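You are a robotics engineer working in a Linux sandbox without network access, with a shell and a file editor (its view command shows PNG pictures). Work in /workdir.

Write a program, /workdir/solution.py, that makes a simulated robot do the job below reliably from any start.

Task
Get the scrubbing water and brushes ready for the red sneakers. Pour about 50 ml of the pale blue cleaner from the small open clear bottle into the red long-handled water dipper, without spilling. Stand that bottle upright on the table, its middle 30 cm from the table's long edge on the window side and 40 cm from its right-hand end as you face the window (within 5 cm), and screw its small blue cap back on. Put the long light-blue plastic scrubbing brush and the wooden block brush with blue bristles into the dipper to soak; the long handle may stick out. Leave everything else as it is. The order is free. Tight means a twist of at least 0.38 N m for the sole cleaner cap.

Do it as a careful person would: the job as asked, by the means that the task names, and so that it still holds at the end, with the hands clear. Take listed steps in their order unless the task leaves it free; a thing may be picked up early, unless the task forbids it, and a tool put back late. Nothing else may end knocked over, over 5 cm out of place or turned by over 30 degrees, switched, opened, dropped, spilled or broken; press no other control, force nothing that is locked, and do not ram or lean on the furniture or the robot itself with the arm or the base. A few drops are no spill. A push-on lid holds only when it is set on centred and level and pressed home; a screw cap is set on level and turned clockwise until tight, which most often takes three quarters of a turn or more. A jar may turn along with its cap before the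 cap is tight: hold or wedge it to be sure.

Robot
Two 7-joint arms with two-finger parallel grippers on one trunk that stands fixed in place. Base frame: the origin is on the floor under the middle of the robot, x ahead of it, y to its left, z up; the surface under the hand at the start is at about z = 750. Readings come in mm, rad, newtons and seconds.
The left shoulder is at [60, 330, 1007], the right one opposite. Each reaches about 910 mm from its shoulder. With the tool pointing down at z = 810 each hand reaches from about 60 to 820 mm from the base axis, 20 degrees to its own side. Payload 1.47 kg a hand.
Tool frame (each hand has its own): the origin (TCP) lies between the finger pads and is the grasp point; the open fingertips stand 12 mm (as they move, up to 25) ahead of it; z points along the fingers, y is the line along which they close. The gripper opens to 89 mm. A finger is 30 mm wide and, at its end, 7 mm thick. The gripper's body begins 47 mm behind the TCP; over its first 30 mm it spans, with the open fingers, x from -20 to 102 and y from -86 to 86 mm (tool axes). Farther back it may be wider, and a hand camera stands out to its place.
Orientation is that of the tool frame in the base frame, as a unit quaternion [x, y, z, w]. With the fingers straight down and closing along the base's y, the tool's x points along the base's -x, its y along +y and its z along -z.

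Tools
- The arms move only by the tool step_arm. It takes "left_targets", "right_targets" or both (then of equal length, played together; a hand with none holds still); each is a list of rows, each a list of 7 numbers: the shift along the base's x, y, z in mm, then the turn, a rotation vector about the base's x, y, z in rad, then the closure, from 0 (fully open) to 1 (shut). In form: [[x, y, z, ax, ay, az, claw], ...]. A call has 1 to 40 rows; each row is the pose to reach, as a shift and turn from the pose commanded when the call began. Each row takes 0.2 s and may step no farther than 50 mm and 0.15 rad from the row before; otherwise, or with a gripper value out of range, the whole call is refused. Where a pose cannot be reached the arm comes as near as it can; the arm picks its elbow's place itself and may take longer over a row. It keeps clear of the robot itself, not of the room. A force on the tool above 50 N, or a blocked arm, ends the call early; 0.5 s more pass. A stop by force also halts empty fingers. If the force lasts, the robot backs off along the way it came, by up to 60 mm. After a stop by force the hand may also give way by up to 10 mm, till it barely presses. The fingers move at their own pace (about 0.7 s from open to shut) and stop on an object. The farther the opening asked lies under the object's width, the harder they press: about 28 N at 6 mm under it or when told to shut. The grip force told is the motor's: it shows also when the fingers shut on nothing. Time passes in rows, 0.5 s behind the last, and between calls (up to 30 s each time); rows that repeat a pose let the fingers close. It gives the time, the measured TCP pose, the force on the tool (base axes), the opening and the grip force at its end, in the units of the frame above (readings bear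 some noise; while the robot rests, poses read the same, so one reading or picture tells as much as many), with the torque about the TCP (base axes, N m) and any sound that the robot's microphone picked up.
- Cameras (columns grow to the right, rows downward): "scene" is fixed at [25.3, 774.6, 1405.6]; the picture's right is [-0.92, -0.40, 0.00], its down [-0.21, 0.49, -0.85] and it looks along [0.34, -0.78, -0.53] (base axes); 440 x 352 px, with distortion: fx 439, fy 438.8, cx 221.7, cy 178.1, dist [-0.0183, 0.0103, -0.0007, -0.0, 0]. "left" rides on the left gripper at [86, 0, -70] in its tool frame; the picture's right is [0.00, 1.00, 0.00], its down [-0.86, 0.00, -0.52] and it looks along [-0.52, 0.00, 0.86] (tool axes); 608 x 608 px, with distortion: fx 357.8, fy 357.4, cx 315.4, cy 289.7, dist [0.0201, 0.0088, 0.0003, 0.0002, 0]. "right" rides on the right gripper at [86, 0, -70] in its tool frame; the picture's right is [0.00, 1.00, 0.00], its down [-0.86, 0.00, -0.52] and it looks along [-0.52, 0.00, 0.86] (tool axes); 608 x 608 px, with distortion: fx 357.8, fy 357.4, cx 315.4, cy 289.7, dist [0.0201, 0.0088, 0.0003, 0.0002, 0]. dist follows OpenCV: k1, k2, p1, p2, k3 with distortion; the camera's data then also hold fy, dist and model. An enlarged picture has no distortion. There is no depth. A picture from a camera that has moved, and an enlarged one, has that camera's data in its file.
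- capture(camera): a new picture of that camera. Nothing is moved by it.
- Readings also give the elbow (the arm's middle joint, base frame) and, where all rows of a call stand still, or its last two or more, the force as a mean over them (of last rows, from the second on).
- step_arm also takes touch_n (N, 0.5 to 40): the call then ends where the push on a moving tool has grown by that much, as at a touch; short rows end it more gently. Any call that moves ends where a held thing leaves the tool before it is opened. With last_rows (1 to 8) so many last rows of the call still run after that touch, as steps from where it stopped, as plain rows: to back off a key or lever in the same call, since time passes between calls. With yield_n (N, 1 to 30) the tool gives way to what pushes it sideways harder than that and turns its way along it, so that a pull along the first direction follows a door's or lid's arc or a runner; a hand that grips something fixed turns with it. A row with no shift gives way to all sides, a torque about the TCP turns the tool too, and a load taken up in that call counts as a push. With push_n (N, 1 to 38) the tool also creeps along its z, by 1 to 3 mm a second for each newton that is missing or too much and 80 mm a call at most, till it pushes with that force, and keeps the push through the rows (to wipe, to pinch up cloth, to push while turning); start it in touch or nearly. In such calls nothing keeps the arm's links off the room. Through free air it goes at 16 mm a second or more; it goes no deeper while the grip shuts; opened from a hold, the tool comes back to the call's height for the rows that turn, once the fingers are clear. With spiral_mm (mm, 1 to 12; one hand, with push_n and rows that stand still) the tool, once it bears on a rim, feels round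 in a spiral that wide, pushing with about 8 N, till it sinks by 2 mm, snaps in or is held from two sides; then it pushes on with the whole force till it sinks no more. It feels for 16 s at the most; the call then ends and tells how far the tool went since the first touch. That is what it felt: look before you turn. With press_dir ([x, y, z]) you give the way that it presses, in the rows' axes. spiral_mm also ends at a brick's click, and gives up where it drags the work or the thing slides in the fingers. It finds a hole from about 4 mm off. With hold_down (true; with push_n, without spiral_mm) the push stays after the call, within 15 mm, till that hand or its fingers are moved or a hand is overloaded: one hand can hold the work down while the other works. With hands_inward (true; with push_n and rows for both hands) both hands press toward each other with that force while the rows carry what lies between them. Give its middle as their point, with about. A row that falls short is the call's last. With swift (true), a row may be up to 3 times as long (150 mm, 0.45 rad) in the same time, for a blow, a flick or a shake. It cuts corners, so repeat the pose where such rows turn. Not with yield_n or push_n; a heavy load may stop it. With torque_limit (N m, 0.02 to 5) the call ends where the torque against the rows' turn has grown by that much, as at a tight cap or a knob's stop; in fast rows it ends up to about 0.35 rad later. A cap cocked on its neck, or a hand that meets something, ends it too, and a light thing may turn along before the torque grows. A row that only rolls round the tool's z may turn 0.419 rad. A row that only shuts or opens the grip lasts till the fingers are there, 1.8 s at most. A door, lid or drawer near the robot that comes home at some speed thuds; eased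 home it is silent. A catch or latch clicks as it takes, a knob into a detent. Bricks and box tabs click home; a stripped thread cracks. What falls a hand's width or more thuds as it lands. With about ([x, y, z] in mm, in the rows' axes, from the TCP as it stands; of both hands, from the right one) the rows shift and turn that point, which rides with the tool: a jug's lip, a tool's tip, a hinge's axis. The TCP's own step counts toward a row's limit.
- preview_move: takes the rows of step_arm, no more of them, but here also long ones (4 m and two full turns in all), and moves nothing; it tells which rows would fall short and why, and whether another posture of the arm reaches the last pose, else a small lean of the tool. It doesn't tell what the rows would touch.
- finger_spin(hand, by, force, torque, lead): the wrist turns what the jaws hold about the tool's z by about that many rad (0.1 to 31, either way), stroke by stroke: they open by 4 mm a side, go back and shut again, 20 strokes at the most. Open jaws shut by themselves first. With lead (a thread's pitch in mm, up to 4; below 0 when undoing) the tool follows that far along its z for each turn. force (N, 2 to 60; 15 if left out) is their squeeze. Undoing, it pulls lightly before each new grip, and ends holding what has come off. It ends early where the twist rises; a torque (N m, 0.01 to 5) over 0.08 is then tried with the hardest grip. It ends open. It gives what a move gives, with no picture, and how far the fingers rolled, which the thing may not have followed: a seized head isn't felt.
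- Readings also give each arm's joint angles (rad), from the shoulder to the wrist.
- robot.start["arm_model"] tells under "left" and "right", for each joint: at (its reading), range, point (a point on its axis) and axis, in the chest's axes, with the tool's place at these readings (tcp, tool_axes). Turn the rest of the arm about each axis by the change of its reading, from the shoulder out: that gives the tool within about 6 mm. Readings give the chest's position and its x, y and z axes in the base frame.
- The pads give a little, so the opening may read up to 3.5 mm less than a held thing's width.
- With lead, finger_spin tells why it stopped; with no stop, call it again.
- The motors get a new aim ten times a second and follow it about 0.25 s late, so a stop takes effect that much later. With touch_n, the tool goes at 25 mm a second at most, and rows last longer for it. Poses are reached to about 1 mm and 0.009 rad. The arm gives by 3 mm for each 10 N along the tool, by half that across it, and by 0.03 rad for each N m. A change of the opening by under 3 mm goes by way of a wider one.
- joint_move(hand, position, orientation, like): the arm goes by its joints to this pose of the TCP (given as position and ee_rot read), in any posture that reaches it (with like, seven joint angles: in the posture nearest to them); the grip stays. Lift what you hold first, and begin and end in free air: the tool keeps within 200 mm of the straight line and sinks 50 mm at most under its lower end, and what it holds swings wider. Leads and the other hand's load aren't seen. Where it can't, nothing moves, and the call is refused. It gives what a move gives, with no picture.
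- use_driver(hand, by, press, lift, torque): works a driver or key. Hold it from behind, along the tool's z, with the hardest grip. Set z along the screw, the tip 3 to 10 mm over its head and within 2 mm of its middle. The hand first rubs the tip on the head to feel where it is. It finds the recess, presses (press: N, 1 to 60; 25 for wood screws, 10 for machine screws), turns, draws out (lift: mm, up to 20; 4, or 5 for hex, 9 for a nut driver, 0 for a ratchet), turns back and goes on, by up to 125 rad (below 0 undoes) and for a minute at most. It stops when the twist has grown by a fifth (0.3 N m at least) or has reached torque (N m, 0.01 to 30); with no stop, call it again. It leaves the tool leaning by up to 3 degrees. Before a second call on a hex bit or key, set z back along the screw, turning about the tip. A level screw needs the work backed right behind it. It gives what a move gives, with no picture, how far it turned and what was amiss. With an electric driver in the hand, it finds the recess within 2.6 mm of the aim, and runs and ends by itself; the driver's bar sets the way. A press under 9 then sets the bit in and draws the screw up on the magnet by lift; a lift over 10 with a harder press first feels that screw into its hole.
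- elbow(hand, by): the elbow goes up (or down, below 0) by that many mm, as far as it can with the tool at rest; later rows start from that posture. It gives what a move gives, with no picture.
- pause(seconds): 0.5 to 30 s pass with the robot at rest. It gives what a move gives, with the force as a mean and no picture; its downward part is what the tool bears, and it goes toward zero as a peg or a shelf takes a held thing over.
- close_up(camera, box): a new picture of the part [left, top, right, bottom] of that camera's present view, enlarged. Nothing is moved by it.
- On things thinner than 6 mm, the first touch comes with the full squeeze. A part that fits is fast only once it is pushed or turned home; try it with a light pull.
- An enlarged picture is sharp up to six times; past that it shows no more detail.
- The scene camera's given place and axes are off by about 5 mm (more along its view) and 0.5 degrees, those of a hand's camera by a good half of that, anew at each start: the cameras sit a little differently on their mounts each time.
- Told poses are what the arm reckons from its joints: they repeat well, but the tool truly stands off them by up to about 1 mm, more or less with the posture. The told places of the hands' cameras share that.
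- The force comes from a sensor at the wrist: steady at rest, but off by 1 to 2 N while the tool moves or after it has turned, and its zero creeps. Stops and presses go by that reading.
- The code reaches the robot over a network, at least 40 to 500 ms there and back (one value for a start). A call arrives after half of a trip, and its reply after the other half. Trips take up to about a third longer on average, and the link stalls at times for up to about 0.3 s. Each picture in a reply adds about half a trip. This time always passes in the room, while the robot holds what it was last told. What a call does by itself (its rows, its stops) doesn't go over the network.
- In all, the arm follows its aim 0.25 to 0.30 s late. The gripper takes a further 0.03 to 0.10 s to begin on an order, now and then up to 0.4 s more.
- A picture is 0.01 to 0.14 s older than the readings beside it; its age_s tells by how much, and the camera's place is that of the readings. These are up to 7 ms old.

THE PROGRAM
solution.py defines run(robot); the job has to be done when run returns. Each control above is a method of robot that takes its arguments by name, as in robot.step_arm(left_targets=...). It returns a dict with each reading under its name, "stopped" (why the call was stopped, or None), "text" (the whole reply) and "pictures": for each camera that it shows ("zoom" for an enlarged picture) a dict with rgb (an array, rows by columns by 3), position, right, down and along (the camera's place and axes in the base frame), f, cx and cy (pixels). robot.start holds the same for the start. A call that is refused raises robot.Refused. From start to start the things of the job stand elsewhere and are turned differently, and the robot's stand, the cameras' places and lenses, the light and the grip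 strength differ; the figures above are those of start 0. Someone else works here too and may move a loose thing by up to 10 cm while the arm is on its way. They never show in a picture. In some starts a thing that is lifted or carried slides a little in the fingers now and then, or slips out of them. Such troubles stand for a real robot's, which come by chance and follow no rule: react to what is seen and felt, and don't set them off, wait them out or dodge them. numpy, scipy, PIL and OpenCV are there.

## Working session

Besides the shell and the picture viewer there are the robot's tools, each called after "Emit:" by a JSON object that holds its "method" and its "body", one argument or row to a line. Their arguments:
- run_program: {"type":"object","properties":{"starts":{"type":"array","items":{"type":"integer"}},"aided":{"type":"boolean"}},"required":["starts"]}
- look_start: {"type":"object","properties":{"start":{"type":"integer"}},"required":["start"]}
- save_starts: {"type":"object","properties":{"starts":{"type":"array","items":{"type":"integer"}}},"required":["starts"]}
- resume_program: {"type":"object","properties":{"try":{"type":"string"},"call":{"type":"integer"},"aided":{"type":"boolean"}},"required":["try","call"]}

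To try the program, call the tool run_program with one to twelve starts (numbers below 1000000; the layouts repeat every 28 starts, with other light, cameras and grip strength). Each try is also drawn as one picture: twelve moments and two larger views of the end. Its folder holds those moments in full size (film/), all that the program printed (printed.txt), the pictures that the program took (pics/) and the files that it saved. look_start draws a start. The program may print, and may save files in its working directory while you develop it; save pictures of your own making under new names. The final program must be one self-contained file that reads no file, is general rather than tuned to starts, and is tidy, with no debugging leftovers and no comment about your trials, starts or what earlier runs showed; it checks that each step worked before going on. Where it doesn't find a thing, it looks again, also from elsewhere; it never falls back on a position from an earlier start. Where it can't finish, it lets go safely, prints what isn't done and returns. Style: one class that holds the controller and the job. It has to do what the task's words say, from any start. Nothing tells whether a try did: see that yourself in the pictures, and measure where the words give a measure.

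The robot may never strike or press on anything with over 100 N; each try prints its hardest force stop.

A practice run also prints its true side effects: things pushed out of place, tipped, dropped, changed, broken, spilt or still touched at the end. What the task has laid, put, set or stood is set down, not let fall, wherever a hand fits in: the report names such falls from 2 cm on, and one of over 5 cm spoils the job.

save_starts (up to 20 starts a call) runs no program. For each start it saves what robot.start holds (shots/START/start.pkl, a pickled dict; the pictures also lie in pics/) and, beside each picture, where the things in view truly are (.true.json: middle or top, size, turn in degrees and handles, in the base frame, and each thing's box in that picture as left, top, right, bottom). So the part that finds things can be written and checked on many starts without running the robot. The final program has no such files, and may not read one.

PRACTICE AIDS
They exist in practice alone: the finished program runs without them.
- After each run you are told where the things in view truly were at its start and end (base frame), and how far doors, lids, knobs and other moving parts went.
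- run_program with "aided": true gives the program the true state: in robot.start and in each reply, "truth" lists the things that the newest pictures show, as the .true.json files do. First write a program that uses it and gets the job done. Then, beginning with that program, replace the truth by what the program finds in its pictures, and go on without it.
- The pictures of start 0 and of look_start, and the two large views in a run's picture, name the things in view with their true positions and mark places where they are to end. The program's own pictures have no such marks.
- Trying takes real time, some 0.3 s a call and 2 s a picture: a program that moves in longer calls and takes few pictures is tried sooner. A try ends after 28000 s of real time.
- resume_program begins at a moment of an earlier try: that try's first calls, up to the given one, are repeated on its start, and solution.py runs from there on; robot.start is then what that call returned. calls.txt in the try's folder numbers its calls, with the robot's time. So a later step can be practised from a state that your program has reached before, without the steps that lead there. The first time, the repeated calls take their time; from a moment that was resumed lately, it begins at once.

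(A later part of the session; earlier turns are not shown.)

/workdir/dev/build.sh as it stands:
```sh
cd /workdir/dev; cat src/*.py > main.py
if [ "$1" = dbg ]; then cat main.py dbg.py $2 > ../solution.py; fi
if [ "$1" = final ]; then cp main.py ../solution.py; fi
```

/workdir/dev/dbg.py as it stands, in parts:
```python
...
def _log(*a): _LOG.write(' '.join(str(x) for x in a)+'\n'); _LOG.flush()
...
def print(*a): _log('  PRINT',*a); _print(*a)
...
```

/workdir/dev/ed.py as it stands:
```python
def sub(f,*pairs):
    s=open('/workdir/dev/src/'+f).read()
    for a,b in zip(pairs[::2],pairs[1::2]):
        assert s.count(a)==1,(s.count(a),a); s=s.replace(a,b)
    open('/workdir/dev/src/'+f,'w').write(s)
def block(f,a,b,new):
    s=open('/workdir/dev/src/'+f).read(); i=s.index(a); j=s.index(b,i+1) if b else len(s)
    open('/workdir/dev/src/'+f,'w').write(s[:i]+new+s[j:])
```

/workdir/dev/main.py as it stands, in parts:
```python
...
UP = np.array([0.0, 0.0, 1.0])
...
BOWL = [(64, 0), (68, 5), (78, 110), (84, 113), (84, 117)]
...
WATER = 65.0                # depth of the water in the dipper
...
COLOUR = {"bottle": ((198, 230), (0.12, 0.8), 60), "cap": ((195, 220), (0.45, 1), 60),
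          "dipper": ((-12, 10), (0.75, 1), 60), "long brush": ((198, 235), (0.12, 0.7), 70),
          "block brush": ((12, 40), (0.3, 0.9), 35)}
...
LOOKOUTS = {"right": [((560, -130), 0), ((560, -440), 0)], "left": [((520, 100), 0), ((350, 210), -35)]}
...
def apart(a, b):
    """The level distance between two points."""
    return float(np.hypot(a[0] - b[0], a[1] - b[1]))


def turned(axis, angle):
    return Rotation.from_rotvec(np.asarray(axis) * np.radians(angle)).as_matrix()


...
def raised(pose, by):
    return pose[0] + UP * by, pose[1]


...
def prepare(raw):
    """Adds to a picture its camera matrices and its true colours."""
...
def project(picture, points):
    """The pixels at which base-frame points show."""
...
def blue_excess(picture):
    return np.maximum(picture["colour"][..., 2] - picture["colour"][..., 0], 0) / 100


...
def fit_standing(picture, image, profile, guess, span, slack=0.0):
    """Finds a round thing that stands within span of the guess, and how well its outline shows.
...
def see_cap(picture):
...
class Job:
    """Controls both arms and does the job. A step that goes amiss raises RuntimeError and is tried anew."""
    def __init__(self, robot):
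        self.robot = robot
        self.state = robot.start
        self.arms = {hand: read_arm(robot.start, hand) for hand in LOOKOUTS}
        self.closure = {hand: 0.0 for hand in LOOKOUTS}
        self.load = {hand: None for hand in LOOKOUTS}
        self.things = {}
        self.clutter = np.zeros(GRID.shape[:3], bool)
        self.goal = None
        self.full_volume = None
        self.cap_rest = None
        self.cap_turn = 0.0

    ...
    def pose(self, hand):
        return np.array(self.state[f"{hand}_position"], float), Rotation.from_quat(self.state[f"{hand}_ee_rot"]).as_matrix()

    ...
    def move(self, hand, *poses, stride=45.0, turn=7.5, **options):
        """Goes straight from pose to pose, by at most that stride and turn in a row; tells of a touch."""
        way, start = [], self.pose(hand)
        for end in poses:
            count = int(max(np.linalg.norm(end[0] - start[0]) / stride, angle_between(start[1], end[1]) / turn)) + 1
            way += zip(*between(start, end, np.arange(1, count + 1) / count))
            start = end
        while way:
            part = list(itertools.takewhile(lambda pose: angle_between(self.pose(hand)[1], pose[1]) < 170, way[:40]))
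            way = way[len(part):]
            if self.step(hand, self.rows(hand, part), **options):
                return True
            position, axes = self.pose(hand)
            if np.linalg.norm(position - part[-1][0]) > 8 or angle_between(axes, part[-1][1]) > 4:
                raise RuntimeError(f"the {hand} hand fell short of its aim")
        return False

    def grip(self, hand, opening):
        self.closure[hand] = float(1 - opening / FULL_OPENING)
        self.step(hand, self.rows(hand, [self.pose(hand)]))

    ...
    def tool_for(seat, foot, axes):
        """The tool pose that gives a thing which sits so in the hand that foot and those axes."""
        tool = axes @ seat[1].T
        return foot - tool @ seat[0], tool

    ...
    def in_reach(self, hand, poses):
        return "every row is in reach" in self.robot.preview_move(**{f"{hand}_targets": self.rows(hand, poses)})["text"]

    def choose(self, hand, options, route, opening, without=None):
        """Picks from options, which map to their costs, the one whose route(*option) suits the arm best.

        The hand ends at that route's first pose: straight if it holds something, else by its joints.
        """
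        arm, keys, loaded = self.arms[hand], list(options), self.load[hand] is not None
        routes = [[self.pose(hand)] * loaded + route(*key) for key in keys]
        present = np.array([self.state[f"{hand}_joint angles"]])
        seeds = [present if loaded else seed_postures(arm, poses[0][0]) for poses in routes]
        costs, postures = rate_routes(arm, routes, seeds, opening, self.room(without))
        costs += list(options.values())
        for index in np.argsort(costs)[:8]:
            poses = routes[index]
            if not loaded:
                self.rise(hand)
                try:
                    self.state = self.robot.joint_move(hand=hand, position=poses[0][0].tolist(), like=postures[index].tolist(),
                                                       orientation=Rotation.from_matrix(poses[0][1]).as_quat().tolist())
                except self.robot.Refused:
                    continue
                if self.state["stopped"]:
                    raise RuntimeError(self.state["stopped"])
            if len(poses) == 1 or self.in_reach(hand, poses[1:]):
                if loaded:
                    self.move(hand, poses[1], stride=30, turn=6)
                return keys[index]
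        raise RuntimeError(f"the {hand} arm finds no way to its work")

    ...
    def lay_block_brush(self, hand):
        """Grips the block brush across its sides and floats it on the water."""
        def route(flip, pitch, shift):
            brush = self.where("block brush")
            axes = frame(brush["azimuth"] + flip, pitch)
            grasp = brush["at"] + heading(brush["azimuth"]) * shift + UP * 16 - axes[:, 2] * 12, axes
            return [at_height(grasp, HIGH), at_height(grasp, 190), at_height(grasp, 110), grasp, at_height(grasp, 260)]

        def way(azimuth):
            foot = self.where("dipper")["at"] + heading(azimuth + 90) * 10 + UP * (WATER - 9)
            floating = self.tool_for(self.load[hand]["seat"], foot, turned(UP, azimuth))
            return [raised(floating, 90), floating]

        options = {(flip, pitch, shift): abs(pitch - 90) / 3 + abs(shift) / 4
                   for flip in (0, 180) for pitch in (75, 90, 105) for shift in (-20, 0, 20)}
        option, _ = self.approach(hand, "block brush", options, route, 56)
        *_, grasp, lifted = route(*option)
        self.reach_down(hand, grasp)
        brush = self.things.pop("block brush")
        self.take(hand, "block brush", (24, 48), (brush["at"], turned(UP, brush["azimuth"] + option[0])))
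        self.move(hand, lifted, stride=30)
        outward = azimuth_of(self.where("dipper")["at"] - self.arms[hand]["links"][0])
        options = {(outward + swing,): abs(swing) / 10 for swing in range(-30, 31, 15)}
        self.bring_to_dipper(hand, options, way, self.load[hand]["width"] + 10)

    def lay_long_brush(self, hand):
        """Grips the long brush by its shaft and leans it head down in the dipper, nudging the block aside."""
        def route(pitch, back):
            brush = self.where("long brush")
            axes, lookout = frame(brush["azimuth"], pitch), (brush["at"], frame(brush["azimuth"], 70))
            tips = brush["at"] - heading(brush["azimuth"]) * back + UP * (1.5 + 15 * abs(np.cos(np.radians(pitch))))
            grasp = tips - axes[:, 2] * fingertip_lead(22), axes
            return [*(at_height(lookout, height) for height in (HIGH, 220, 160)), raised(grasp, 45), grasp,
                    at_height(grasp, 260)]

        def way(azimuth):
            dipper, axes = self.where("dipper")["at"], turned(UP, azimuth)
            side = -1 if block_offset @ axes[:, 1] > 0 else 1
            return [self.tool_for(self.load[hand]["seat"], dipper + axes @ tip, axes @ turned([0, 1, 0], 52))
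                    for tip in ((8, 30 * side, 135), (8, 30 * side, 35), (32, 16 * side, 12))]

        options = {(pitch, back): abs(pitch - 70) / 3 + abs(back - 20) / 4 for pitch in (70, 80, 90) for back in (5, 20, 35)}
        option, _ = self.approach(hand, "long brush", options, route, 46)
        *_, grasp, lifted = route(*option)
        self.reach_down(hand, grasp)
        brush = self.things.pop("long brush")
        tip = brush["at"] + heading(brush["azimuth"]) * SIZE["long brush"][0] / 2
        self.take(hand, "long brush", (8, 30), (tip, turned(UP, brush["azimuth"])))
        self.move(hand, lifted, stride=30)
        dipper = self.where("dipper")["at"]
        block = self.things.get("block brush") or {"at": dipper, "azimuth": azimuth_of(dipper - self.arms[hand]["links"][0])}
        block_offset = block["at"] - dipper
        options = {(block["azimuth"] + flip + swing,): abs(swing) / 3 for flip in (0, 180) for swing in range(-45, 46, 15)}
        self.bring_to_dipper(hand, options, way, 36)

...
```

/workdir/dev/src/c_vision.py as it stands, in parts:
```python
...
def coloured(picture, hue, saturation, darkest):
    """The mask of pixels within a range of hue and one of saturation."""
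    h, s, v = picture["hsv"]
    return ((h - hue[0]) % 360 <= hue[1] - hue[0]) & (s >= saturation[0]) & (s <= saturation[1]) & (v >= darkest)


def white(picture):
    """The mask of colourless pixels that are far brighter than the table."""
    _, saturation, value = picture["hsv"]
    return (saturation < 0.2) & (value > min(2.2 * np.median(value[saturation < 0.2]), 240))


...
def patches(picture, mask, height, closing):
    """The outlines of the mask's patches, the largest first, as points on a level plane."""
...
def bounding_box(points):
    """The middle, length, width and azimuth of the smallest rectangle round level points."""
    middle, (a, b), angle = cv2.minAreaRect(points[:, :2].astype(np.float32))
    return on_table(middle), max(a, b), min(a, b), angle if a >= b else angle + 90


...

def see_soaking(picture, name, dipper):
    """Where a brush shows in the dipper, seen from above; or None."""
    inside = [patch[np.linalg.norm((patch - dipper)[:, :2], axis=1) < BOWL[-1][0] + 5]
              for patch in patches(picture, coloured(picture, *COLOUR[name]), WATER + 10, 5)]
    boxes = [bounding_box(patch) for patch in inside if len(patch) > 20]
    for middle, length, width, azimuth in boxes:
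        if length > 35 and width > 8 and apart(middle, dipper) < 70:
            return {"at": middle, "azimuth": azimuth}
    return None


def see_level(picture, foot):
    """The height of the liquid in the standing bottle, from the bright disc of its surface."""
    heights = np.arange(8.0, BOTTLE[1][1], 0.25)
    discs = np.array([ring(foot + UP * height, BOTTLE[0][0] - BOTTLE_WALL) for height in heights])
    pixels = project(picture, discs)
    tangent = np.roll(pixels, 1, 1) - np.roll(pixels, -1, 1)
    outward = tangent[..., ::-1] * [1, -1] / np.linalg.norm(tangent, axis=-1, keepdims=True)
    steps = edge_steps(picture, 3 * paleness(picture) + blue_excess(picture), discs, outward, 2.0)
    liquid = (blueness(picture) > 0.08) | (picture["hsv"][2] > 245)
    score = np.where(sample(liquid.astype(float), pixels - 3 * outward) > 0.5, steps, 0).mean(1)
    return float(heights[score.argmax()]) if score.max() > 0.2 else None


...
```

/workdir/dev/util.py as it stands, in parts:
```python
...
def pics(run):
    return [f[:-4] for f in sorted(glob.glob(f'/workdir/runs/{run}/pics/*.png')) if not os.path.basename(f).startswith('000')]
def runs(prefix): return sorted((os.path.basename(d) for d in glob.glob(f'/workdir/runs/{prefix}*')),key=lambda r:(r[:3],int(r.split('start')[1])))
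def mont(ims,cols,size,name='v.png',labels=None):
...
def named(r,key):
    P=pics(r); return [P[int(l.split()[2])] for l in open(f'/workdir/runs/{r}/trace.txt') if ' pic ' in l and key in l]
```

View /workdir/dev/v.png

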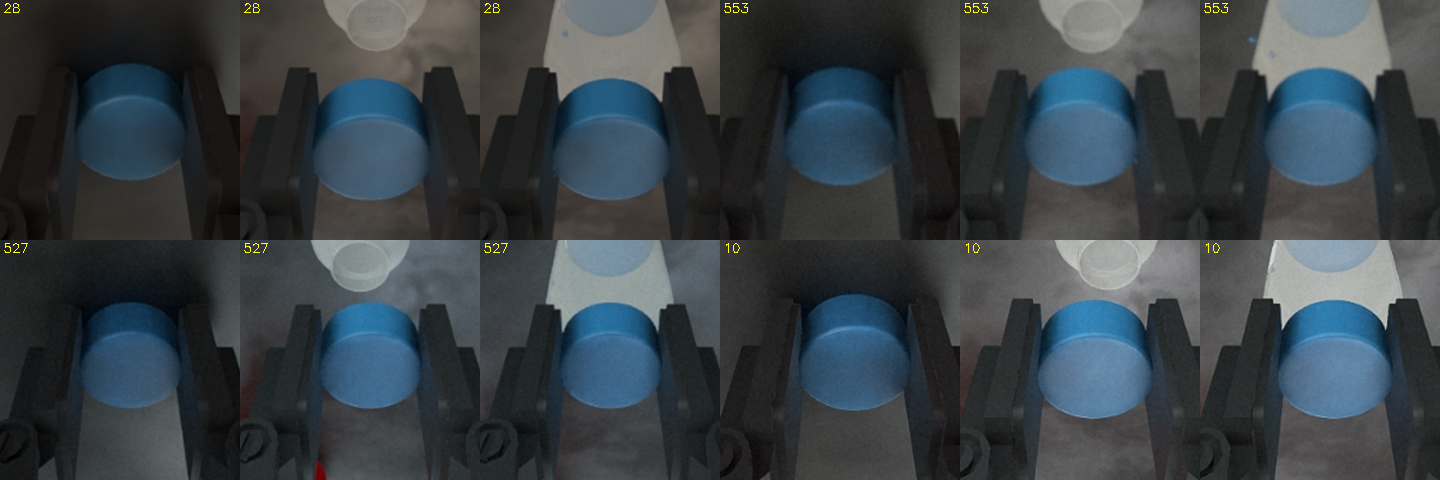

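```bash
cd /workdir/dev; export OMP_NUM_THREADS=1; grep -H "still_there (.*False" ../runs/01*/trace.txt | cut -c1-150; cat > e.py <<'E'
from ed import *
block('c_vision.py','def see_soaking','def see_level','''def see_soaking(picture, name, dipper):
    """Where a brush shows in the dipper, seen from above; or None. The long one crosses the rim just once."""
    radius, height = BOWL[-1]
    mask = coloured(picture, *COLOUR[name]) | (white(picture) & (name == "long brush"))
    for rim, water in zip(patches(picture, mask, height, 5), patches(picture, mask, WATER + 10, 5)):
        distance = np.linalg.norm((rim - dipper)[:, :2], axis=1)
        inside, crossing = water[distance < radius], rim[abs(distance - radius + 6) < 3]
        if len(inside) > 20 and (name != "long brush" or len(crossing) > 2 and bounding_box(crossing)[1] < 45):
            middle, length, width, azimuth = bounding_box(inside)
            if length > 35 and width > 8 and apart(middle, dipper) < 70:
                return {"at": middle, "azimuth": azimuth}
    return None


''')
E
python3 e.py; sh build.sh; python3 st.py 019 soak;  python3 st.py 013 soak
```

```text
== base
   soak long brush 1 / 26 16/187:wasFalse
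== x1.4
   soak block brush 1 / 62 16/164:wasTrue
   soak long brush 1 / 26 16/187:wasFalse
== x1.75
   soak block brush 3 / 62 16/164:wasTrue 16/165:wasTrue 16/165:wasTrue
   soak long brush 1 / 26 16/187:wasFalse
== x0.72
   soak long brush 2 / 26 16/202:wasTrue 16/202:wasTrue
== warm
   soak long brush 1 / 26 16/187:wasFalse
== cold
   soak long brush 1 / 26 16/187:wasFalse
== base
== x1.4
== x1.75
== x0.72
== warm
== cold
```

```bash
cd /workdir/dev; cat > mv.py <<'E'
import sys,re; from util import *
for r in [x for a in sys.argv[1:] for x in runs(a)]:
    pos={}; last=''; out=[]; done=set()
    for l in open(f'/workdir/runs/{r}/trace.txt'):
        m=re.match(r'\s+TRUE (.*?) (\[.*?\])',l)
        if m:
            k,c=m[1],np.array(eval(m[2]))
            if k in pos and k not in done and np.linalg.norm(c-pos[k])>9:
                done.add(k)
                if abs(c[2]-pos[k][2])<5: out.append((k,(c-pos[k]).tolist(),last))
            pos[k]=c
        elif l[0].isdigit(): last=' '.join(l.split()[:5])[:50]
    if out: print(r,out)
E
python3 mv.py 008 009 01
```

```text
Traceback (most recent call last):
  File "/workdir/dev/mv.py", line 4, in <module>
    for l in open(f'/workdir/runs/{r}/trace.txt'):
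             ~~~~^^^^^^^^^^^^^^^^^^^^^^^^^^^^^^^^
FileNotFoundError: [Errno 2] No such file or directory: '/workdir/runs/008_start3/trace.txt'
```

```bash
cd /workdir/dev; python3 mv.py 01; ls ../runs | tr '\n' ' '
```

```text
003_start0 004_start0 005_start0 006_start0 007_start0 008_start12 008_start3 009_start5 009_start9 010_start1 010_start2 010_start4 010_start6 010_start7 010_start8 011_start2 011_start6 012_start10 012_start11 012_start12 012_start25 013_start13 013_start14 013_start15 013_start16 013_start17 013_start18 013_start19 013_start20 013_start21 013_start22 013_start23 013_start24 014_start17 018_start17 019_start10 019_start16 019_start26 019_start27 019_start28 019_start29 019_start30 019_start31 019_start32 019_start527 019_start553 019_start559 Traceback (most recent call last):
  File "/workdir/dev/mv.py", line 4, in <module>
    for l in open(f'/workdir/runs/{r}/trace.txt'):
             ~~~~^^^^^^^^^^^^^^^^^^^^^^^^^^^^^^^^
FileNotFoundError: [Errno 2] No such file or directory: '/workdir/runs/010_start1/trace.txt'
```

```bash
cd /workdir/dev; python3 mv.py 012 013 019; grep -n "step_arm\|capture" ../runs/019_start26/calls.txt | sed -n '1,3p'; grep -n "take/grip\|lay_.*/move\|pick_cap/move\|PRINT" ../runs/019_start26/trace.txt | cut -c1-90
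```

```text
013_start14 [('bottle', [1.0, 10.0, 0.0], '24 pic 10 right attempt/survey/look')]
1:1 0.1 s capture
2:2 0.3 s capture
4:4 4.7 s capture
43:20 27.6 lift_bottle/take/grip r [673.1, -135.2, 799.4] F [0.7, 0.1, 0.7] T [-0.09, 0.12
92:  PRINT Poured about 49 ml of the cleaner.
119:63 87.2 close_bottle/pick_cap/move r [471.0, -229.8, 775.5] F [0.1, -0.1, -0.3] T [0.0
120:64 88.1 pick_cap/take/grip r [471.0, -229.6, 775.4] F [-0.2, -0.3, -0.6] T [0.04, -0.0
124:66 90.6 close_bottle/pick_cap/move r [469.7, -230.5, 964.9] F [-0.2, 0.1, -0.1] T [-0.
150:82 114.0 hold_bottle/take/grip l [598.3, -208.3, 823.5] F [1.3, 1.4, -0.4] T [0.01, -0
154:86 124.2 twist_cap/take/grip r [602.5, -216.0, 878.7] F [-0.1, -2.1, 0.6] T [-0.02, 0.
158:90 134.6 twist_cap/take/grip r [602.3, -215.3, 878.1] F [-0.8, -2.6, 0.7] T [-0.07, -0
162:94 145.0 twist_cap/take/grip r [602.9, -214.9, 876.8] F [-0.1, -2.6, 0.3] T [-0.06, -0
166:98 155.7 twist_cap/take/grip r [602.5, -215.1, 878.5] F [0.3, 2.7, 0.1] T [0.04, 0.0, 
184:  PRINT The cap is tight after 353 degrees.
199:114 181.3 lay_block_brush/approach/move l [248.0, 142.3, 939.7] F [-0.5, -0.6, 0.3] T 
202:116 182.5 lay_block_brush/approach/move l [245.3, 140.8, 860.6] F [-0.5, -0.2, 0.0] T 
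205:118 183.7 lay_block_brush/reach_down/move l [245.5, 142.3, 822.3] F [-0.4, -0.4, 0.1] 
206:119 186.1 lay_block_brush/reach_down/move l [245.4, 141.9, 777.9] F [-0.2, -0.1, 0.1] 
207:120 187.3 lay_block_brush/take/grip l [245.4, 141.8, 778.0] F [0.0, 0.0, 0.3] T [-0.03
208:121 189.6 soak/lay_block_brush/move l [244.3, 141.7, 1010.7] F [-0.4, 0.2, -0.3] T [-0
216:125 197.5 lay_block_brush/bring_to_dipper/move l [380.5, 11.1, 924.1] F [-0.1, 0.3, -0
217:126 202.2 lay_block_brush/bring_to_dipper/move l [380.2, 10.8, 834.6] F [-0.1, 0.2, 0.
219:128 205.0 lay_block_brush/bring_to_dipper/move l [380.6, 10.7, 895.2] F [0.2, -0.1, -0
229:  PRINT The block brush is in the dipper.
239:135 213.4 lay_long_brush/approach/move l [340.2, 198.1, 970.2] F [0.5, -0.1, 0.5] T [-
242:137 214.6 lay_long_brush/approach/move l [338.7, 197.3, 909.6] F [0.4, -0.2, 0.3] T [-
245:139 216.6 lay_long_brush/reach_down/move l [328.8, 175.1, 823.0] F [0.2, 0.1, 0.4] T [
246:140 218.9 lay_long_brush/reach_down/move l [329.5, 174.6, 778.6] F [0.2, 0.0, 0.1] T [
247:141 220.1 lay_long_brush/take/grip l [329.5, 174.6, 778.5] F [0.2, 0.0, -0.2] T [0.0, 
248:142 222.3 soak/lay_long_brush/move l [328.0, 175.3, 1010.4] F [0.1, 0.2, -0.2] T [-0.0
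256:146 229.7 lay_long_brush/bring_to_dipper/move l [298.2, 35.9, 1014.8] F [0.0, 0.2, -0.
257:147 236.0 lay_long_brush/bring_to_dipper/move l [325.2, 29.3, 891.2] F [0.0, 0.0, 0.2]
259:149 238.8 lay_long_brush/bring_to_dipper/move l [324.7, 28.9, 951.4] F [0.2, -0.1, -0.
269:  PRINT The long brush is in the dipper.
277:  PRINT The job is done.
```

```bash
cd /workdir/dev; cat > x2.py <<'E'
_H={'cap':[40,120],'block brush':[50,150],'long brush':[50,150]}
_take=Job.take
def _take2(self,hand,name,*a):
    _take(self,hand,name,*a)
    if _H.get(name):
        h=_H[name].pop(0); _log('  PRINT DROP',name,h)
        self.move(hand,raised(self.pose(hand),h))
        load=self.load[hand]; self.load[hand]=None; self.grip(hand,load['width']+6); self.load[hand]=load; self.grip(hand,0)
Job.take=_take2
_SH={'cap':(-50,-80,0),'block brush':(70,70,0),'long brush':(60,-70,0),'bottle':(-40,-85,0)}
_appr=Job.approach
def _appr2(self,hand,name,*a):
    if name in _SH: self.things[name]['at']=self.things[name]['at']+_SH.pop(name); _log('  PRINT SHIFT',name)
    return _appr(self,hand,name,*a)
Job.approach=_appr2
_pour=Job.pour; _btd=Job.bring_to_dipper
def _pour2(self,*a):
    self.things['dipper']['at']=self.things['dipper']['at']+[30,-90,0]; return _pour(self,*a)
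def _btd2(self,*a):
    self.things['dipper']['at']=self.things['dipper']['at']+[70,-60,0]; return _btd(self,*a)
Job.pour=_pour2; Job.bring_to_dipper=_btd2
E
sh build.sh dbg x2.py
```

```text
(no output)
```

Emit:
{"method": "run_program", "body": {
  "starts": [26,30],
  "aided": true
}}

```text
start 26: the program ran to its end; ended at 625 s after 464 calls; force stops 2, the hardest at 50 N; side effects: none; picture: runs/020_start26/film.png
truly, at the start (base frame, mm): sole cleaner bottle middle [671.0, -139.0, 808.0], turned -96.0 degrees; red water dipper middle [318.0, -41.0, 812.0], turned -125.0 degrees; right table top top [556.0, -380.0, 750.0], turned -90.0 degrees; blue scrubbing brush middle [339.0, 197.0, 765.0], turned -111.0 degrees; blue-bristled block brush middle [245.0, 120.0, 771.0], turned -90.0 degrees; soap pump middle [449.0, 102.0, 912.0], slid to -0.0 (shut 0.0, open 10.0); pump top middle [448.0, 106.0, 823.0], turned -90.0 degrees; white spray cap middle [539.0, 68.0, 867.0], turned -102.0 degrees; white cleaner spray button middle [542.0, 111.0, 856.0], slid to -0.0 (shut 0.0, open 4.0); clear spray cap middle [542.0, 111.0, 848.0], turned -90.0 degrees; soap pump bottle middle [448.0, 106.0, 813.0], turned -90.0 degrees; waterproofing spray can middle [539.0, 68.0, 805.0], turned -102.0 degrees; white cleaner spray middle [542.0, 111.0, 798.0], turned -90.0 degrees
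truly, at the end (base frame, mm): sole cleaner bottle middle [600.0, -214.0, 808.0], turned -103.0 degrees; red water dipper middle [338.0, -65.0, 812.0], turned -124.0 degrees; right table top top [556.0, -380.0, 750.0], turned -90.0 degrees; blue scrubbing brush middle [341.0, 172.0, 765.0], turned -98.0 degrees; blue-bristled block brush middle [266.0, 110.0, 771.0], turned -125.0 degrees; soap pump middle [449.0, 102.0, 912.0], slid to -0.0 (shut 0.0, open 10.0); pump top middle [448.0, 106.0, 823.0], turned -90.0 degrees; soap pump bottle middle [448.0, 106.0, 813.0], turned -90.0 degrees; white spray cap middle [539.0, 68.0, 867.0], turned -102.0 degrees; white cleaner spray button middle [542.0, 111.0, 856.0], slid to -0.0 (shut 0.0, open 4.0); clear spray cap middle [542.0, 111.0, 848.0], turned -90.0 degrees; right red sneaker middle [485.0, 353.0, 801.0], turned -41.0 degrees; glass jar middle [615.0, -415.0, 836.0], turned -90.0 degrees; white cleaner spray middle [542.0, 111.0, 798.0], turned -90.0 degrees; waterproofing spray can middle [539.0, 68.0, 805.0], turned -102.0 degrees; sole cleaner cap middle [600.0, -214.0, 862.0], turned 135.0 degrees
truly, parts that move: soap pump slides from 0 (shut) to 10 (open) mm: -0 at the start, -0 to -0 on the way, -0 at the end; white cleaner spray button slides from 0 (shut) to 4 (open) mm: -0 at the start, -0 to -0 on the way, -0 at the end; small spray bottle trigger turns from 0 (shut) to 20 (open) degrees: -0 at the start, -0 to -0 on the way, -0 at the end
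Poured about 48 ml of the cleaner.
Mishap: the cap slipped out of the right hand.
Mishap: the cap slipped out of the right hand.
The cap is tight after 352 degrees.
Mishap: the block brush slipped out of the left hand.
Mishap: the block brush slipped out of the left hand.
Mishap: stopped in row 2 (left hand): the force on the tool passed its limit at 50 N (the readings are from after the stop); the commanded pose is now the measured one.
Mishap: stopped in row 2 (left hand): the force on the tool passed its limit at 50 N (the readings are from after the stop); the commanded pose is now the measured one.
Mishap: the dipper is not where it was.
Mishap: the long brush is not where it was.
Mishap: the long brush slipped out of the left hand.
Mishap: the long brush slipped out of the left hand.
Mishap: the dipper is not where it was.
Mishap: the dipper is not where it was.
Not done: soaking the block brush; soaking the long brush.

start 30: the program ran to its end; ended at 474 s after 374 calls; force stops 0; side effects: sole cleaner/cap tipped; picture: runs/020_start30/film.png
truly, at the start (base frame, mm): sole cleaner bottle middle [640.0, -82.0, 808.0], turned 104.0 degrees; red water dipper middle [368.0, 9.0, 812.0], turned -125.0 degrees; right table top top [606.0, -330.0, 750.0], turned -90.0 degrees; blue scrubbing brush middle [389.0, 247.0, 765.0], turned -111.0 degrees; blue-bristled block brush middle [295.0, 170.0, 771.0], turned -90.0 degrees; soap pump middle [499.0, 152.0, 912.0], slid to -0.0 (shut 0.0, open 10.0); pump top middle [498.0, 156.0, 823.0], turned -90.0 degrees; white spray cap middle [589.0, 118.0, 867.0], turned -102.0 degrees; soap pump bottle middle [498.0, 156.0, 813.0], turned -90.0 degrees; white cleaner spray button middle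 [592.0, 161.0, 856.0], slid to -0.0 (shut 0.0, open 4.0); clear spray cap middle [592.0, 161.0, 848.0], turned -90.0 degrees; phone middle [396.0, -302.0, 755.0], turned -95.0 degrees; waterproofing spray can middle [589.0, 118.0, 805.0], turned -102.0 degrees; sole cleaner cap middle [520.0, -180.0, 757.0], turned -90.0 degrees; white cleaner spray middle [592.0, 161.0, 798.0], turned -90.0 degrees
truly, at the end (base frame, mm): sole cleaner bottle middle [665.0, -153.0, 808.0], turned 97.0 degrees; red water dipper middle [371.0, 9.0, 812.0], turned -124.0 degrees; right table top top [606.0, -330.0, 750.0], turned -90.0 degrees; blue scrubbing brush middle [363.0, 78.0, 872.0], turned 134.0 degrees; blue-bristled block brush middle [418.0, 80.0, 818.0], turned 150.0 degrees; soap pump middle [499.0, 152.0, 912.0], slid to -0.0 (shut 0.0, open 10.0); pump top middle [498.0, 156.0, 823.0], turned -90.0 degrees; glass jar middle [665.0, -365.0, 836.0], turned -90.0 degrees; small spray bottle trigger middle [839.0, -471.0, 930.0], turned to -0.0 degrees (shut 0.0, open 20.0); white spray cap middle [589.0, 118.0, 867.0], turned -102.0 degrees; soap pump bottle middle [498.0, 156.0, 813.0], turned -90.0 degrees; white cleaner spray button middle [592.0, 161.0, 856.0], slid to -0.0 (shut 0.0, open 4.0); clear spray cap middle [592.0, 161.0, 848.0], turned -90.0 degrees; waterproofing spray can middle [589.0, 118.0, 805.0], turned -102.0 degrees; white cleaner spray middle [592.0, 161.0, 798.0], turned -90.0 degrees; small spray bottle middle [850.0, -500.0, 862.0], turned -70.0 degrees
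truly, parts that move: soap pump slides from 0 (shut) to 10 (open) mm: -0 at the start, -0 to -0 on the way, -0 at the end; white cleaner spray button slides from 0 (shut) to 4 (open) mm: -0 at the start, -0 to -0 on the way, -0 at the end; small spray bottle trigger turns from 0 (shut) to 20 (open) degrees: -0 at the start, -0 to -0 on the way, -0 at the end
Poured about 47 ml of the cleaner.
Mishap: the cap slipped out of the right hand.
Mishap: the cap is not where it was.
Mishap: the cap is not where it was.
Mishap: the cap is not where it was.
Mishap: the cap is not where it was.
Mishap: the block brush slipped out of the left hand.
Mishap: the block brush slipped out of the left hand.
The block brush is in the dipper.
Mishap: the long brush is not where it was.
Mishap: the long brush slipped out of the left hand.
Mishap: the long brush slipped out of the left hand.
The long brush is in the dipper.
Not done: screwing the cap on.
```

```bash
cd /workdir/dev; f=../runs/020_start26/trace.txt; n=$(grep -n "passed its limit" $f | head -1 | cut -d: -f1); sed -n "$((n-22)),$((n+1))p" $f | cut -c1-150 | sed 's/, /,/g; s/\.0\b//g' | sed 's/ T \[.*//' ; echo ...; grep -n "TRUE dipper\|TRUE block\|TRUE long\|PRINT" $f | cut -c1-100 | sed 's/, /,/g; s/\.0\b//g'| tail -42; echo; grep -n "TRUE cap\|PRINT\|still_there ('cap" ../runs/020_start30/trace.txt | cut -c1-110 | sed 's/, /,/g; s/\.0\b//g'| head -18
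```

```text
     rate_routes ([0,0,0],[0.1,-0.9,0,2.4,0.4,1.3,-0.9]) (0.0s)
262 361.6 survey/go_to/choose l [349.6,210.4,1149.6] F [0.6,-0.6,0.4]
     choose [0] (0.1s)
263 pic 70 left attempt/survey/look
     survey ({'bottle': {'at': [601.2,-214.6,750],'foot': [601.2,-214.6,743],'share': 1},'cap': {'at': [601.8,-235.9,750],'foot': [6
     rate_routes ([0,0,0],[0.5,-0.8,0.1,2.3,0.4,1.1,-0.7]) (0.0s)
264 364.4 look_into_dipper/go_to/choose l [313,67.8,1150.7] F [0.3,-0.5,0.5]
     choose [0] (0.1s)
265 pic 71 left soak/look_into_dipper/look
     still_there ('dipper',True,{'at': [361.3,17.3,750],'foot': [361.3,17.3,750],'share': 0.96}) (0.1s)
     see_soaking ('block brush',None) (0.0s)
     see_soaking ('block brush',None) (0.0s)
     rate_routes ([63.6,63.6,69.4,69.5],[0.5,-0.6,0.1,2.3,0.3,1.4,-1.6]) (0.1s)
266 368.1 _appr2/approach/choose l [260.2,98.4,1059.9] F [0.4,0,0.2]
267 preview every row is in reach
     choose [180,75,-20] (0.2s)
268 369.4 _appr2/approach/move l [260.1,96.9,941] F [0.1,0,-0.1]
269 pic 72 left _appr2/approach/look
     still_there ('block brush',True,{'at': [267.7,109.3,750],'azimuth': 55.3,'share': 0.95}) (0.0s)
270 370.6 _appr2/approach/move l [257.9,96.2,859.3] F [0.3,-0.1,0.4]
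271 pic 73 left _appr2/approach/look
     still_there ('block brush',True,{'at': [267.4,108.9,750],'azimuth': 55.2,'share': 0.94}) (0.0s)
272 371.9 lay_block_brush/reach_down/move l [261.5,91.8,838.7] F [0.2,0,0]
  PRINT Mishap: stopped in row 2 (left hand): the force on the tool passed its limit at 50 N (the readings are from after the stop); the commanded pos
...
4:      TRUE block [245,120,771] yaw -90 tilt 0 [750,793]
30:  PRINT SHIFT bottle
111:  PRINT Poured about 48 ml of the cleaner.
118:  PRINT SHIFT cap
151:  PRINT DROP cap 40
155:  PRINT Mishap: the cap slipped out of the right hand.
208:  PRINT DROP cap 120
212:  PRINT Mishap: the cap slipped out of the right hand.
329:  PRINT The cap is tight after 352 degrees.
340:  PRINT SHIFT block brush
362:  PRINT DROP block brush 50
366:  PRINT Mishap: the block brush slipped out of the left hand.
371:      TRUE block [254,115,771] yaw -97 tilt 0 [750,793]
410:  PRINT DROP block brush 150
414:  PRINT Mishap: the block brush slipped out of the left hand.
419:      TRUE block [267,109,771] yaw -125 tilt 0 [750,793]
456:  PRINT Mishap: stopped in row 2 (left hand): the force on the tool passed its limit at 50 N (th
461:      TRUE dipper [327,-50,812] yaw -126 tilt 0 [750,874]
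498:  PRINT Mishap: stopped in row 2 (left hand): the force on the tool passed its limit at 50 N (th
503:      TRUE dipper [329,-52,812] yaw -125 tilt 0 [750,874]
548:      TRUE dipper [333,-56,812] yaw -126 tilt 0 [750,874]
549:      TRUE block [420,-32,1010] yaw 133 tilt 20 [970,1049]
550:  PRINT Mishap: the dipper is not where it was.
562:      TRUE block [266,110,771] yaw -125 tilt 0 [750,793]
571:  PRINT SHIFT long brush
578:  PRINT Mishap: the long brush is not where it was.
621:  PRINT DROP long brush 50
625:  PRINT Mishap: the long brush slipped out of the left hand.
630:      TRUE long [343,189,765] yaw -99 tilt 0 [750,780]
669:  PRINT DROP long brush 150
673:  PRINT Mishap: the long brush slipped out of the left hand.
678:      TRUE long [343,172,765] yaw -98 tilt 0 [750,780]
723:      TRUE dipper [337,-63,812] yaw -124 tilt 0 [750,874]
724:      TRUE long [420,-95,999] yaw -126 tilt 4 [975,1023]
725:  PRINT Mishap: the dipper is not where it was.
736:      TRUE long [342,172,765] yaw -98 tilt 0 [750,780]
781:      TRUE dipper [337,-64,812] yaw -124 tilt 0 [750,874]
782:      TRUE long [423,-102,1000] yaw -126 tilt 5 [975,1026]
783:  PRINT Mishap: the dipper is not where it was.
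795:      TRUE dipper [338,-65,812] yaw -124 tilt 0 [750,874]
796:      TRUE long [341,172,765] yaw -98 tilt 0 [750,780]
800:  PRINT Not done: soaking the block brush; soaking the long brush.

5:      TRUE cap [520,-180,757] yaw -90 tilt 0 [750,764]
30:  PRINT SHIFT bottle
144:  PRINT Poured about 47 ml of the cleaner.
151:  PRINT SHIFT cap
158:     still_there ('cap',False,{'at': [519.4,-180.8,750],'foot': [519.4,-180.8,750],'share': 1.
166:     still_there ('cap',True,{'at': [518,-181.5,750],'foot': [518,-181.5,750],'share': 1
169:     still_there ('cap',True,{'at': [517.4,-181.9,750],'foot': [517.4,-181.9,750],'share': 1
176:  PRINT DROP cap 40
180:  PRINT Mishap: the cap slipped out of the right hand.
185:      TRUE cap [533,-125,757] yaw 64 tilt 180 [750,764]
219:  PRINT Mishap: the cap is not where it was.
257:  PRINT Mishap: the cap is not where it was.
295:  PRINT Mishap: the cap is not where it was.
333:  PRINT Mishap: the cap is not where it was.
347:  PRINT SHIFT block brush
369:  PRINT DROP block brush 50
373:  PRINT Mishap: the block brush slipped out of the left hand.
417:  PRINT DROP block brush 150
```

```bash
cd /workdir/dev; cat src/b_arm.py; python3 - <<'E'
import re,collections; from util import *
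C=collections.defaultdict(list)
for r in runs('019')+runs('013'):
    L=open(f'/workdir/runs/{r}/trace.txt').readlines()
    for i,l in enumerate(L):
        if 'rate_routes' in l:
            who=next((x.split()[2] for x in L[i:i+6] if 'choose' in x and x[0].isdigit()),'?')
            C[who].append(round(float(re.search(r'\[([\d.]+)',l)[1])))
for k,v in C.items(): print(k,len(v),sorted(v)[-10:])
E
```

```text
def read_arm(start, hand):
    """An arm's model in the base frame."""
    model, origin, chest = start["arm_model"][hand], np.array(start["chest position"]), np.array(start["chest axes"])
    axis = np.array(model["axis"]) @ chest
    low, high = np.array(model["range"]).T
    return {"axis": axis / np.linalg.norm(axis, axis=1, keepdims=True), "at": np.array(model["at"]),
            "links": np.vstack([model["point"], model["tcp"]]) @ chest + origin,
            "tool": (np.array(model["tool_axes"]) @ chest).T, "low": low, "high": high}


def arm_pose(arm, postures):
    """The TCP, the tool's axes, and the joints' places and axes for rows of joint angles."""
    turn = np.tile(np.eye(3), (len(postures), 1, 1))
    place = np.tile(arm["links"][0], (len(postures), 1))
    places, axes = [], []
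    for joint, axis in enumerate(arm["axis"]):
        places.append(place)
        axes.append(turn @ axis)
        angle, cross = (postures[:, joint] - arm["at"][joint])[:, None, None], np.cross(np.eye(3), axis)
        turn = turn @ (np.eye(3) + np.sin(angle) * cross + (1 - np.cos(angle)) * (cross @ cross))
        place = place + turn @ (arm["links"][joint + 1] - arm["links"][joint])
    return place, turn @ arm["tool"], np.stack(places, 1), np.stack(axes, 1)


def arm_reach(arm, positions, tools, postures, rounds):
    """Moves rows of joint angles toward tool poses, favouring a high elbow; also gives what is missed."""
    for left in range(rounds, -1, -1):
        tcp, tool, places, axes = arm_pose(arm, postures)
        miss = np.hstack([(positions - tcp) / 300, Rotation.from_matrix(tools @ tool.transpose(0, 2, 1)).as_rotvec()])
        if left:
            effect = np.concatenate([np.cross(axes, tcp[:, None] - places) / 300, axes], 2)
            jacobian = effect.transpose(0, 2, 1)
            inverse = effect @ np.linalg.inv(jacobian @ effect + 1e-3 * np.eye(6))
            elbow = np.cross(axes, places[:, 3:4] - places)[..., 2:] / 600 * (np.arange(7) < 3)[:, None] * (left > 3)
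            step = (inverse @ (miss[..., None] - jacobian @ elbow) + elbow)[..., 0]
            step *= 0.4 / np.maximum(abs(step).max(1, keepdims=True), 0.4)
            postures = np.clip(postures + step, arm["low"], arm["high"])
    return postures, np.linalg.norm(miss, axis=1)


def seed_postures(arm, position):
    """Postures that face a position, one for each way of holding the wrist."""
    wrists = [(0, 1.2, 0), (2.2, 0.7, -2.2), (-2.2, 0.7, 2.2), (2.2, 0.7, 0.8), (-2.2, 0.7, -0.8)]
    postures = np.array([(0, 0.3, 0, 1.8, *wrist) for wrist in wrists])
    facing = azimuth_of(arm_pose(arm, postures)[0][0] - arm["links"][0])
    postures[:, 0] = np.radians((azimuth_of(position - arm["links"][0]) - facing + 180) % 360 - 180)
    return postures


def rate_routes(arm, routes, seeds, opening, room):
    """The cost of each route and the posture to begin it in, out of that route's seed postures.

    A route is a list of poses. It costs for joint travel and for coming near to the joints' ends or to things.
    """
    count, shares = len(seeds[0]), np.linspace(0.25, 1, 4)
    legs = [[between(a, b, shares) for a, b in zip(route, route[1:])] for route in routes]
    positions = np.repeat([np.vstack([route[0][0], *(leg[0] for leg in way)]) for route, way in zip(routes, legs)], count, 0)
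    tools = np.repeat([np.vstack([[route[0][1]], *(leg[1] for leg in way)]) for route, way in zip(routes, legs)], count, 0)
    first = postures = arm_reach(arm, positions[:, 0], tools[:, 0], np.vstack(seeds), 30)[0]
    spheres = hand_spheres(opening)
    radii = np.append(spheres[:, 3], [48] * 3)
    cost, margins, gaps = 2 * first[:, 2] ** 2 + 3 * (first[:, 5] < 0), np.inf, np.inf
    for position, tool in zip(positions.transpose(1, 0, 2), tools.transpose(1, 0, 2, 3)):
        before = postures
        postures, miss = arm_reach(arm, position, tool, postures, 5)
        cost += 0.3 * ((postures - before) ** 2).sum(1) + 1000 * (miss > 0.01)
        margins = np.minimum(margins, np.minimum(postures - arm["low"], arm["high"] - postures))
        places = arm_pose(arm, postures)[2]
        forearm = [places[:, 5:6] + share * (places[:, 4:5] - places[:, 5:6]) for share in (0, 0.5, 1)]
        middles = np.hstack([position[:, None] + spheres[:, :3] @ tool.transpose(0, 2, 1), *forearm])
        cells = np.moveaxis((middles - GRID[0, 0, 0]) / CELL, -1, 0)
        gaps = np.minimum(gaps, ndimage.map_coordinates(room, cells, order=1, mode="nearest") - radii)
    cost += (np.maximum(0.45 - margins, 0) ** 2).sum(1) / 0.15 ** 2
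    cost += (np.maximum(30 - gaps, 0) ** 2).sum(1) / 30 ** 2 + (np.clip(8 - gaps, 0, 20) ** 2).sum(1) / 5 ** 2
    best = cost.reshape(-1, count).argmin(1) + count * np.arange(len(routes))
    return cost[best], first[best]

survey/go_to/choose 156 [0, 0, 0, 0, 0, 0, 0, 0, 0, 0]
watch/go_to/choose 77 [0, 0, 0, 0, 0, 0, 0, 0, 0, 0]
pour_cleaner/approach/choose 25 [1, 1, 1, 1, 5, 6, 7, 8, 12, 31]
pour/choose/move 24 [1, 1, 1, 1, 1, 1, 1, 1, 1, 1]
stand_bottle/choose/move 24 [2, 2, 2, 2, 2, 3, 3, 3, 4, 4]
choose/rise/move 48 [0, 0, 0, 0, 0, 0, 0, 0, 0, 0]
pick_cap/approach/choose 28 [0, 0, 0, 0, 0, 0, 0, 0, 0, 0]
close_bottle/hold_bottle/choose 24 [2, 2, 2, 5, 5, 7, 11, 11, 11, 23]
rest/go_to/choose 34 [0, 0, 0, 0, 0, 0, 0, 0, 0, 0]
look_into_dipper/go_to/choose 76 [0, 0, 0, 0, 0, 0, 0, 0, 0, 0]
lay_block_brush/approach/choose 24 [6, 6, 6, 6, 7, 7, 7, 8, 32, 69]
bring_to_dipper/choose/move 47 [0, 0, 0, 0, 0, 0, 1, 1, 1, 1]
lay_long_brush/approach/choose 23 [1, 1, 1, 1, 1, 1, 2, 2, 2, 12]
```

```bash
cd /workdir/dev; grep -n -B8 -m1 "Mishap" ../runs/013_start14/trace.txt | cut -c1-330 | sed 's/, /,/g; s/\.0\b//g; s/q \[[^]]*\]//'; echo; grep -n -A26 -m1 "lift_bottle/take" ../runs/012_start10/trace.txt | grep -v "preview\|rate_r\| choose\|still_th"| cut -c1-140 | sed 's/, /,/g; s/\.0\b//g; s/q \[.*//'
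```

```text
39-     still_there ('bottle',True,{'at': [683.5,-134.7,750],'foot': [683.5,-134.7,747.6],'share': 0.93}) (0.0s)
40-     see_level 72.5 (0.1s)
41-     see_level 72.5 (0.1s)
42-19 27.1 pour_cleaner/lift_bottle/move r [682.7,-134.7,798.7] F [1.6,4.4,-0.1] Tz -0.18 w 72 0.1   
43-20 28.9 lift_bottle/take/grip r [682.5,-134.2,799] F [1.6,4.3,0.1] Tz -0.17 w 42.9 27.8   
44-21 pic 9 right lift_bottle/check_seat/look
45-     see_slide ('bottle',[-0.1,-0.5,-0.8,0.4,-0],0.83) (0.3s)
46-22 31.7 pour_cleaner/lift_bottle/move r [683.7,-135.7,957.6] F [1.7,5.1,0.9] Tz -0.24 w 0 23.2  STOP stopped in row 8 (right hand): the held thing left the tool; the commanded pose is now the measured one 
47:  PRINT Mishap: the bottle slipped out of the right hand.
```

```bash
cd /workdir/dev; cat > e.py <<'E'
from ed import *
sub('d_job.py',
'''        self.things = {}
        self.clutter = np.zeros''','''        self.cramped = {hand: False for hand in LOOKOUTS}
        self.things = {}
        self.clutter = np.zeros''',
'''        """Goes straight from pose to pose, by at most that stride and turn in a row; tells of a touch."""
        way, start = [], self.pose(hand)
''','''        """Goes straight from pose to pose, by at most that stride and turn in a row; tells of a touch.

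        On a cramped route the hand feels its way, and any touch that was not asked for is a mishap.
        """
        if self.cramped[hand] and not options:
            if self.move(hand, *poses, stride=stride, turn=turn, touch_n=8):
                raise RuntimeError(f"the {hand} hand met something on its way")
            return False
        way, start = [], self.pose(hand)
''',
'''            if len(poses) == 1 or self.in_reach(hand, poses[1:]):
''','''            if len(poses) == 1 or self.in_reach(hand, poses[1:]):
                self.cramped[hand] = costs[index] > 30
''',
'''            floating = self.tool_for(self.load[hand]["seat"], foot, turned(UP, azimuth))
''','''            dip = turned([0, 1, 0], max(75 - option[1], 0))
            floating = self.tool_for(self.load[hand]["seat"], foot, turned(UP, azimuth) @ dip)
''',
'''for flip in (0, 180) for pitch in (75, 90, 105) for shift in (-20, 0, 20)}''','''for flip in (0, 180) for pitch in (45, 60, 75, 90, 105) for shift in (-35, -20, 0, 20)}''',
'''        options = {(pitch, back): abs(pitch - 70) / 3 + abs(back - 20) / 4 for pitch in (70, 80, 90) for back in (5, 20, 35)}''',
'''        options = {(pitch, back): abs(pitch - 70) / 3 + abs(back - 20) / 4
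                   for pitch in range(50, 91, 10) for back in range(5, 51, 15)}''')
E
python3 e.py; python3 - <<'E'
from util import *
r='020_start30'; P=pics(r)
L=[l for l in open(f'/workdir/runs/{r}/trace.txt')]
idx=[int(l.split()[2]) for l in L[180:220] if ' pic ' in l]; print(idx)
import main as M
ims=[]
for i in idx[2:]:
    p=M.prepare(load(P[i])); u,v=M.project(p,np.array([533,-125,757.])).astype(int)
    if 40<u<568 and 40<v<568: ims.append(p['rgb'][v-40:v+40,u-40:u+40]); print(i,M.see_cap(p), M.fit_standing(p,M.blue_excess(p),M.CAP,[533,-125],10))
for f in named(r,'pick_cap/_appr2')[:3]+named(r,'_appr2/approach')[3:6]:
    p=M.prepare(load(f)); u,v=M.project(p,np.array([520,-180,757.])).astype(int)
    if 40<u<568 and 40<v<568: ims.append(p['rgb'][v-40:v+40,u-40:u+40])
mont(ims,7,200)
E
```

```text
[34, 35, 36, 37, 38, 39, 40, 41]
36 {'at': array([ 532.53377262, -124.6168227 ,  750.        ]), 'foot': array([ 532.53377262, -124.6168227 ,  750.        ]), 'share': 1.0} {'at': array([ 532.53280155, -124.6186721 ,  750.        ]), 'foot': array([ 532.53280155, -124.6186721 ,  750.        ]), 'share': 1.0}
37 {'at': array([ 531.67963995, -121.72946498,  750.        ]), 'foot': array([ 531.67963995, -121.72946498,  750.        ]), 'share': 1.0} {'at': array([ 531.67954274, -121.72874251,  750.        ]), 'foot': array([ 531.67954274, -121.72874251,  750.        ]), 'share': 1.0}
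38 {'at': array([ 534.26967077, -121.9611451 ,  750.        ]), 'foot': array([ 534.26967077, -121.9611451 ,  750.        ]), 'share': 1.0} {'at': array([ 534.27257972, -121.96321983,  750.        ]), 'foot': array([ 534.27257972, -121.96321983,  750.        ]), 'share': 1.0}
39 {'at': array([ 537.23322249, -122.04050172,  750.        ]), 'foot': array([ 537.23322249, -122.04050172,  750.        ]), 'share': 1.0} {'at': array([ 537.23684101, -122.0383332 ,  750.        ]), 'foot': array([ 537.23684101, -122.0383332 ,  750.        ]), 'share': 1.0}
40 {'at': array([ 529.28529424, -121.81000175,  750.        ]), 'foot': array([ 529.28529424, -121.81000175,  750.        ]), 'share': 1.0} {'at': array([ 529.28249476, -121.81132961,  750.        ]), 'foot': array([ 529.28249476, -121.81132961,  750.        ]), 'share': 1.0}
41 None {'at': array([ 532.70746126, -125.7182008 ,  750.        ]), 'foot': array([ 532.70746126, -125.7182008 ,  750.        ]), 'share': 1.0}
```

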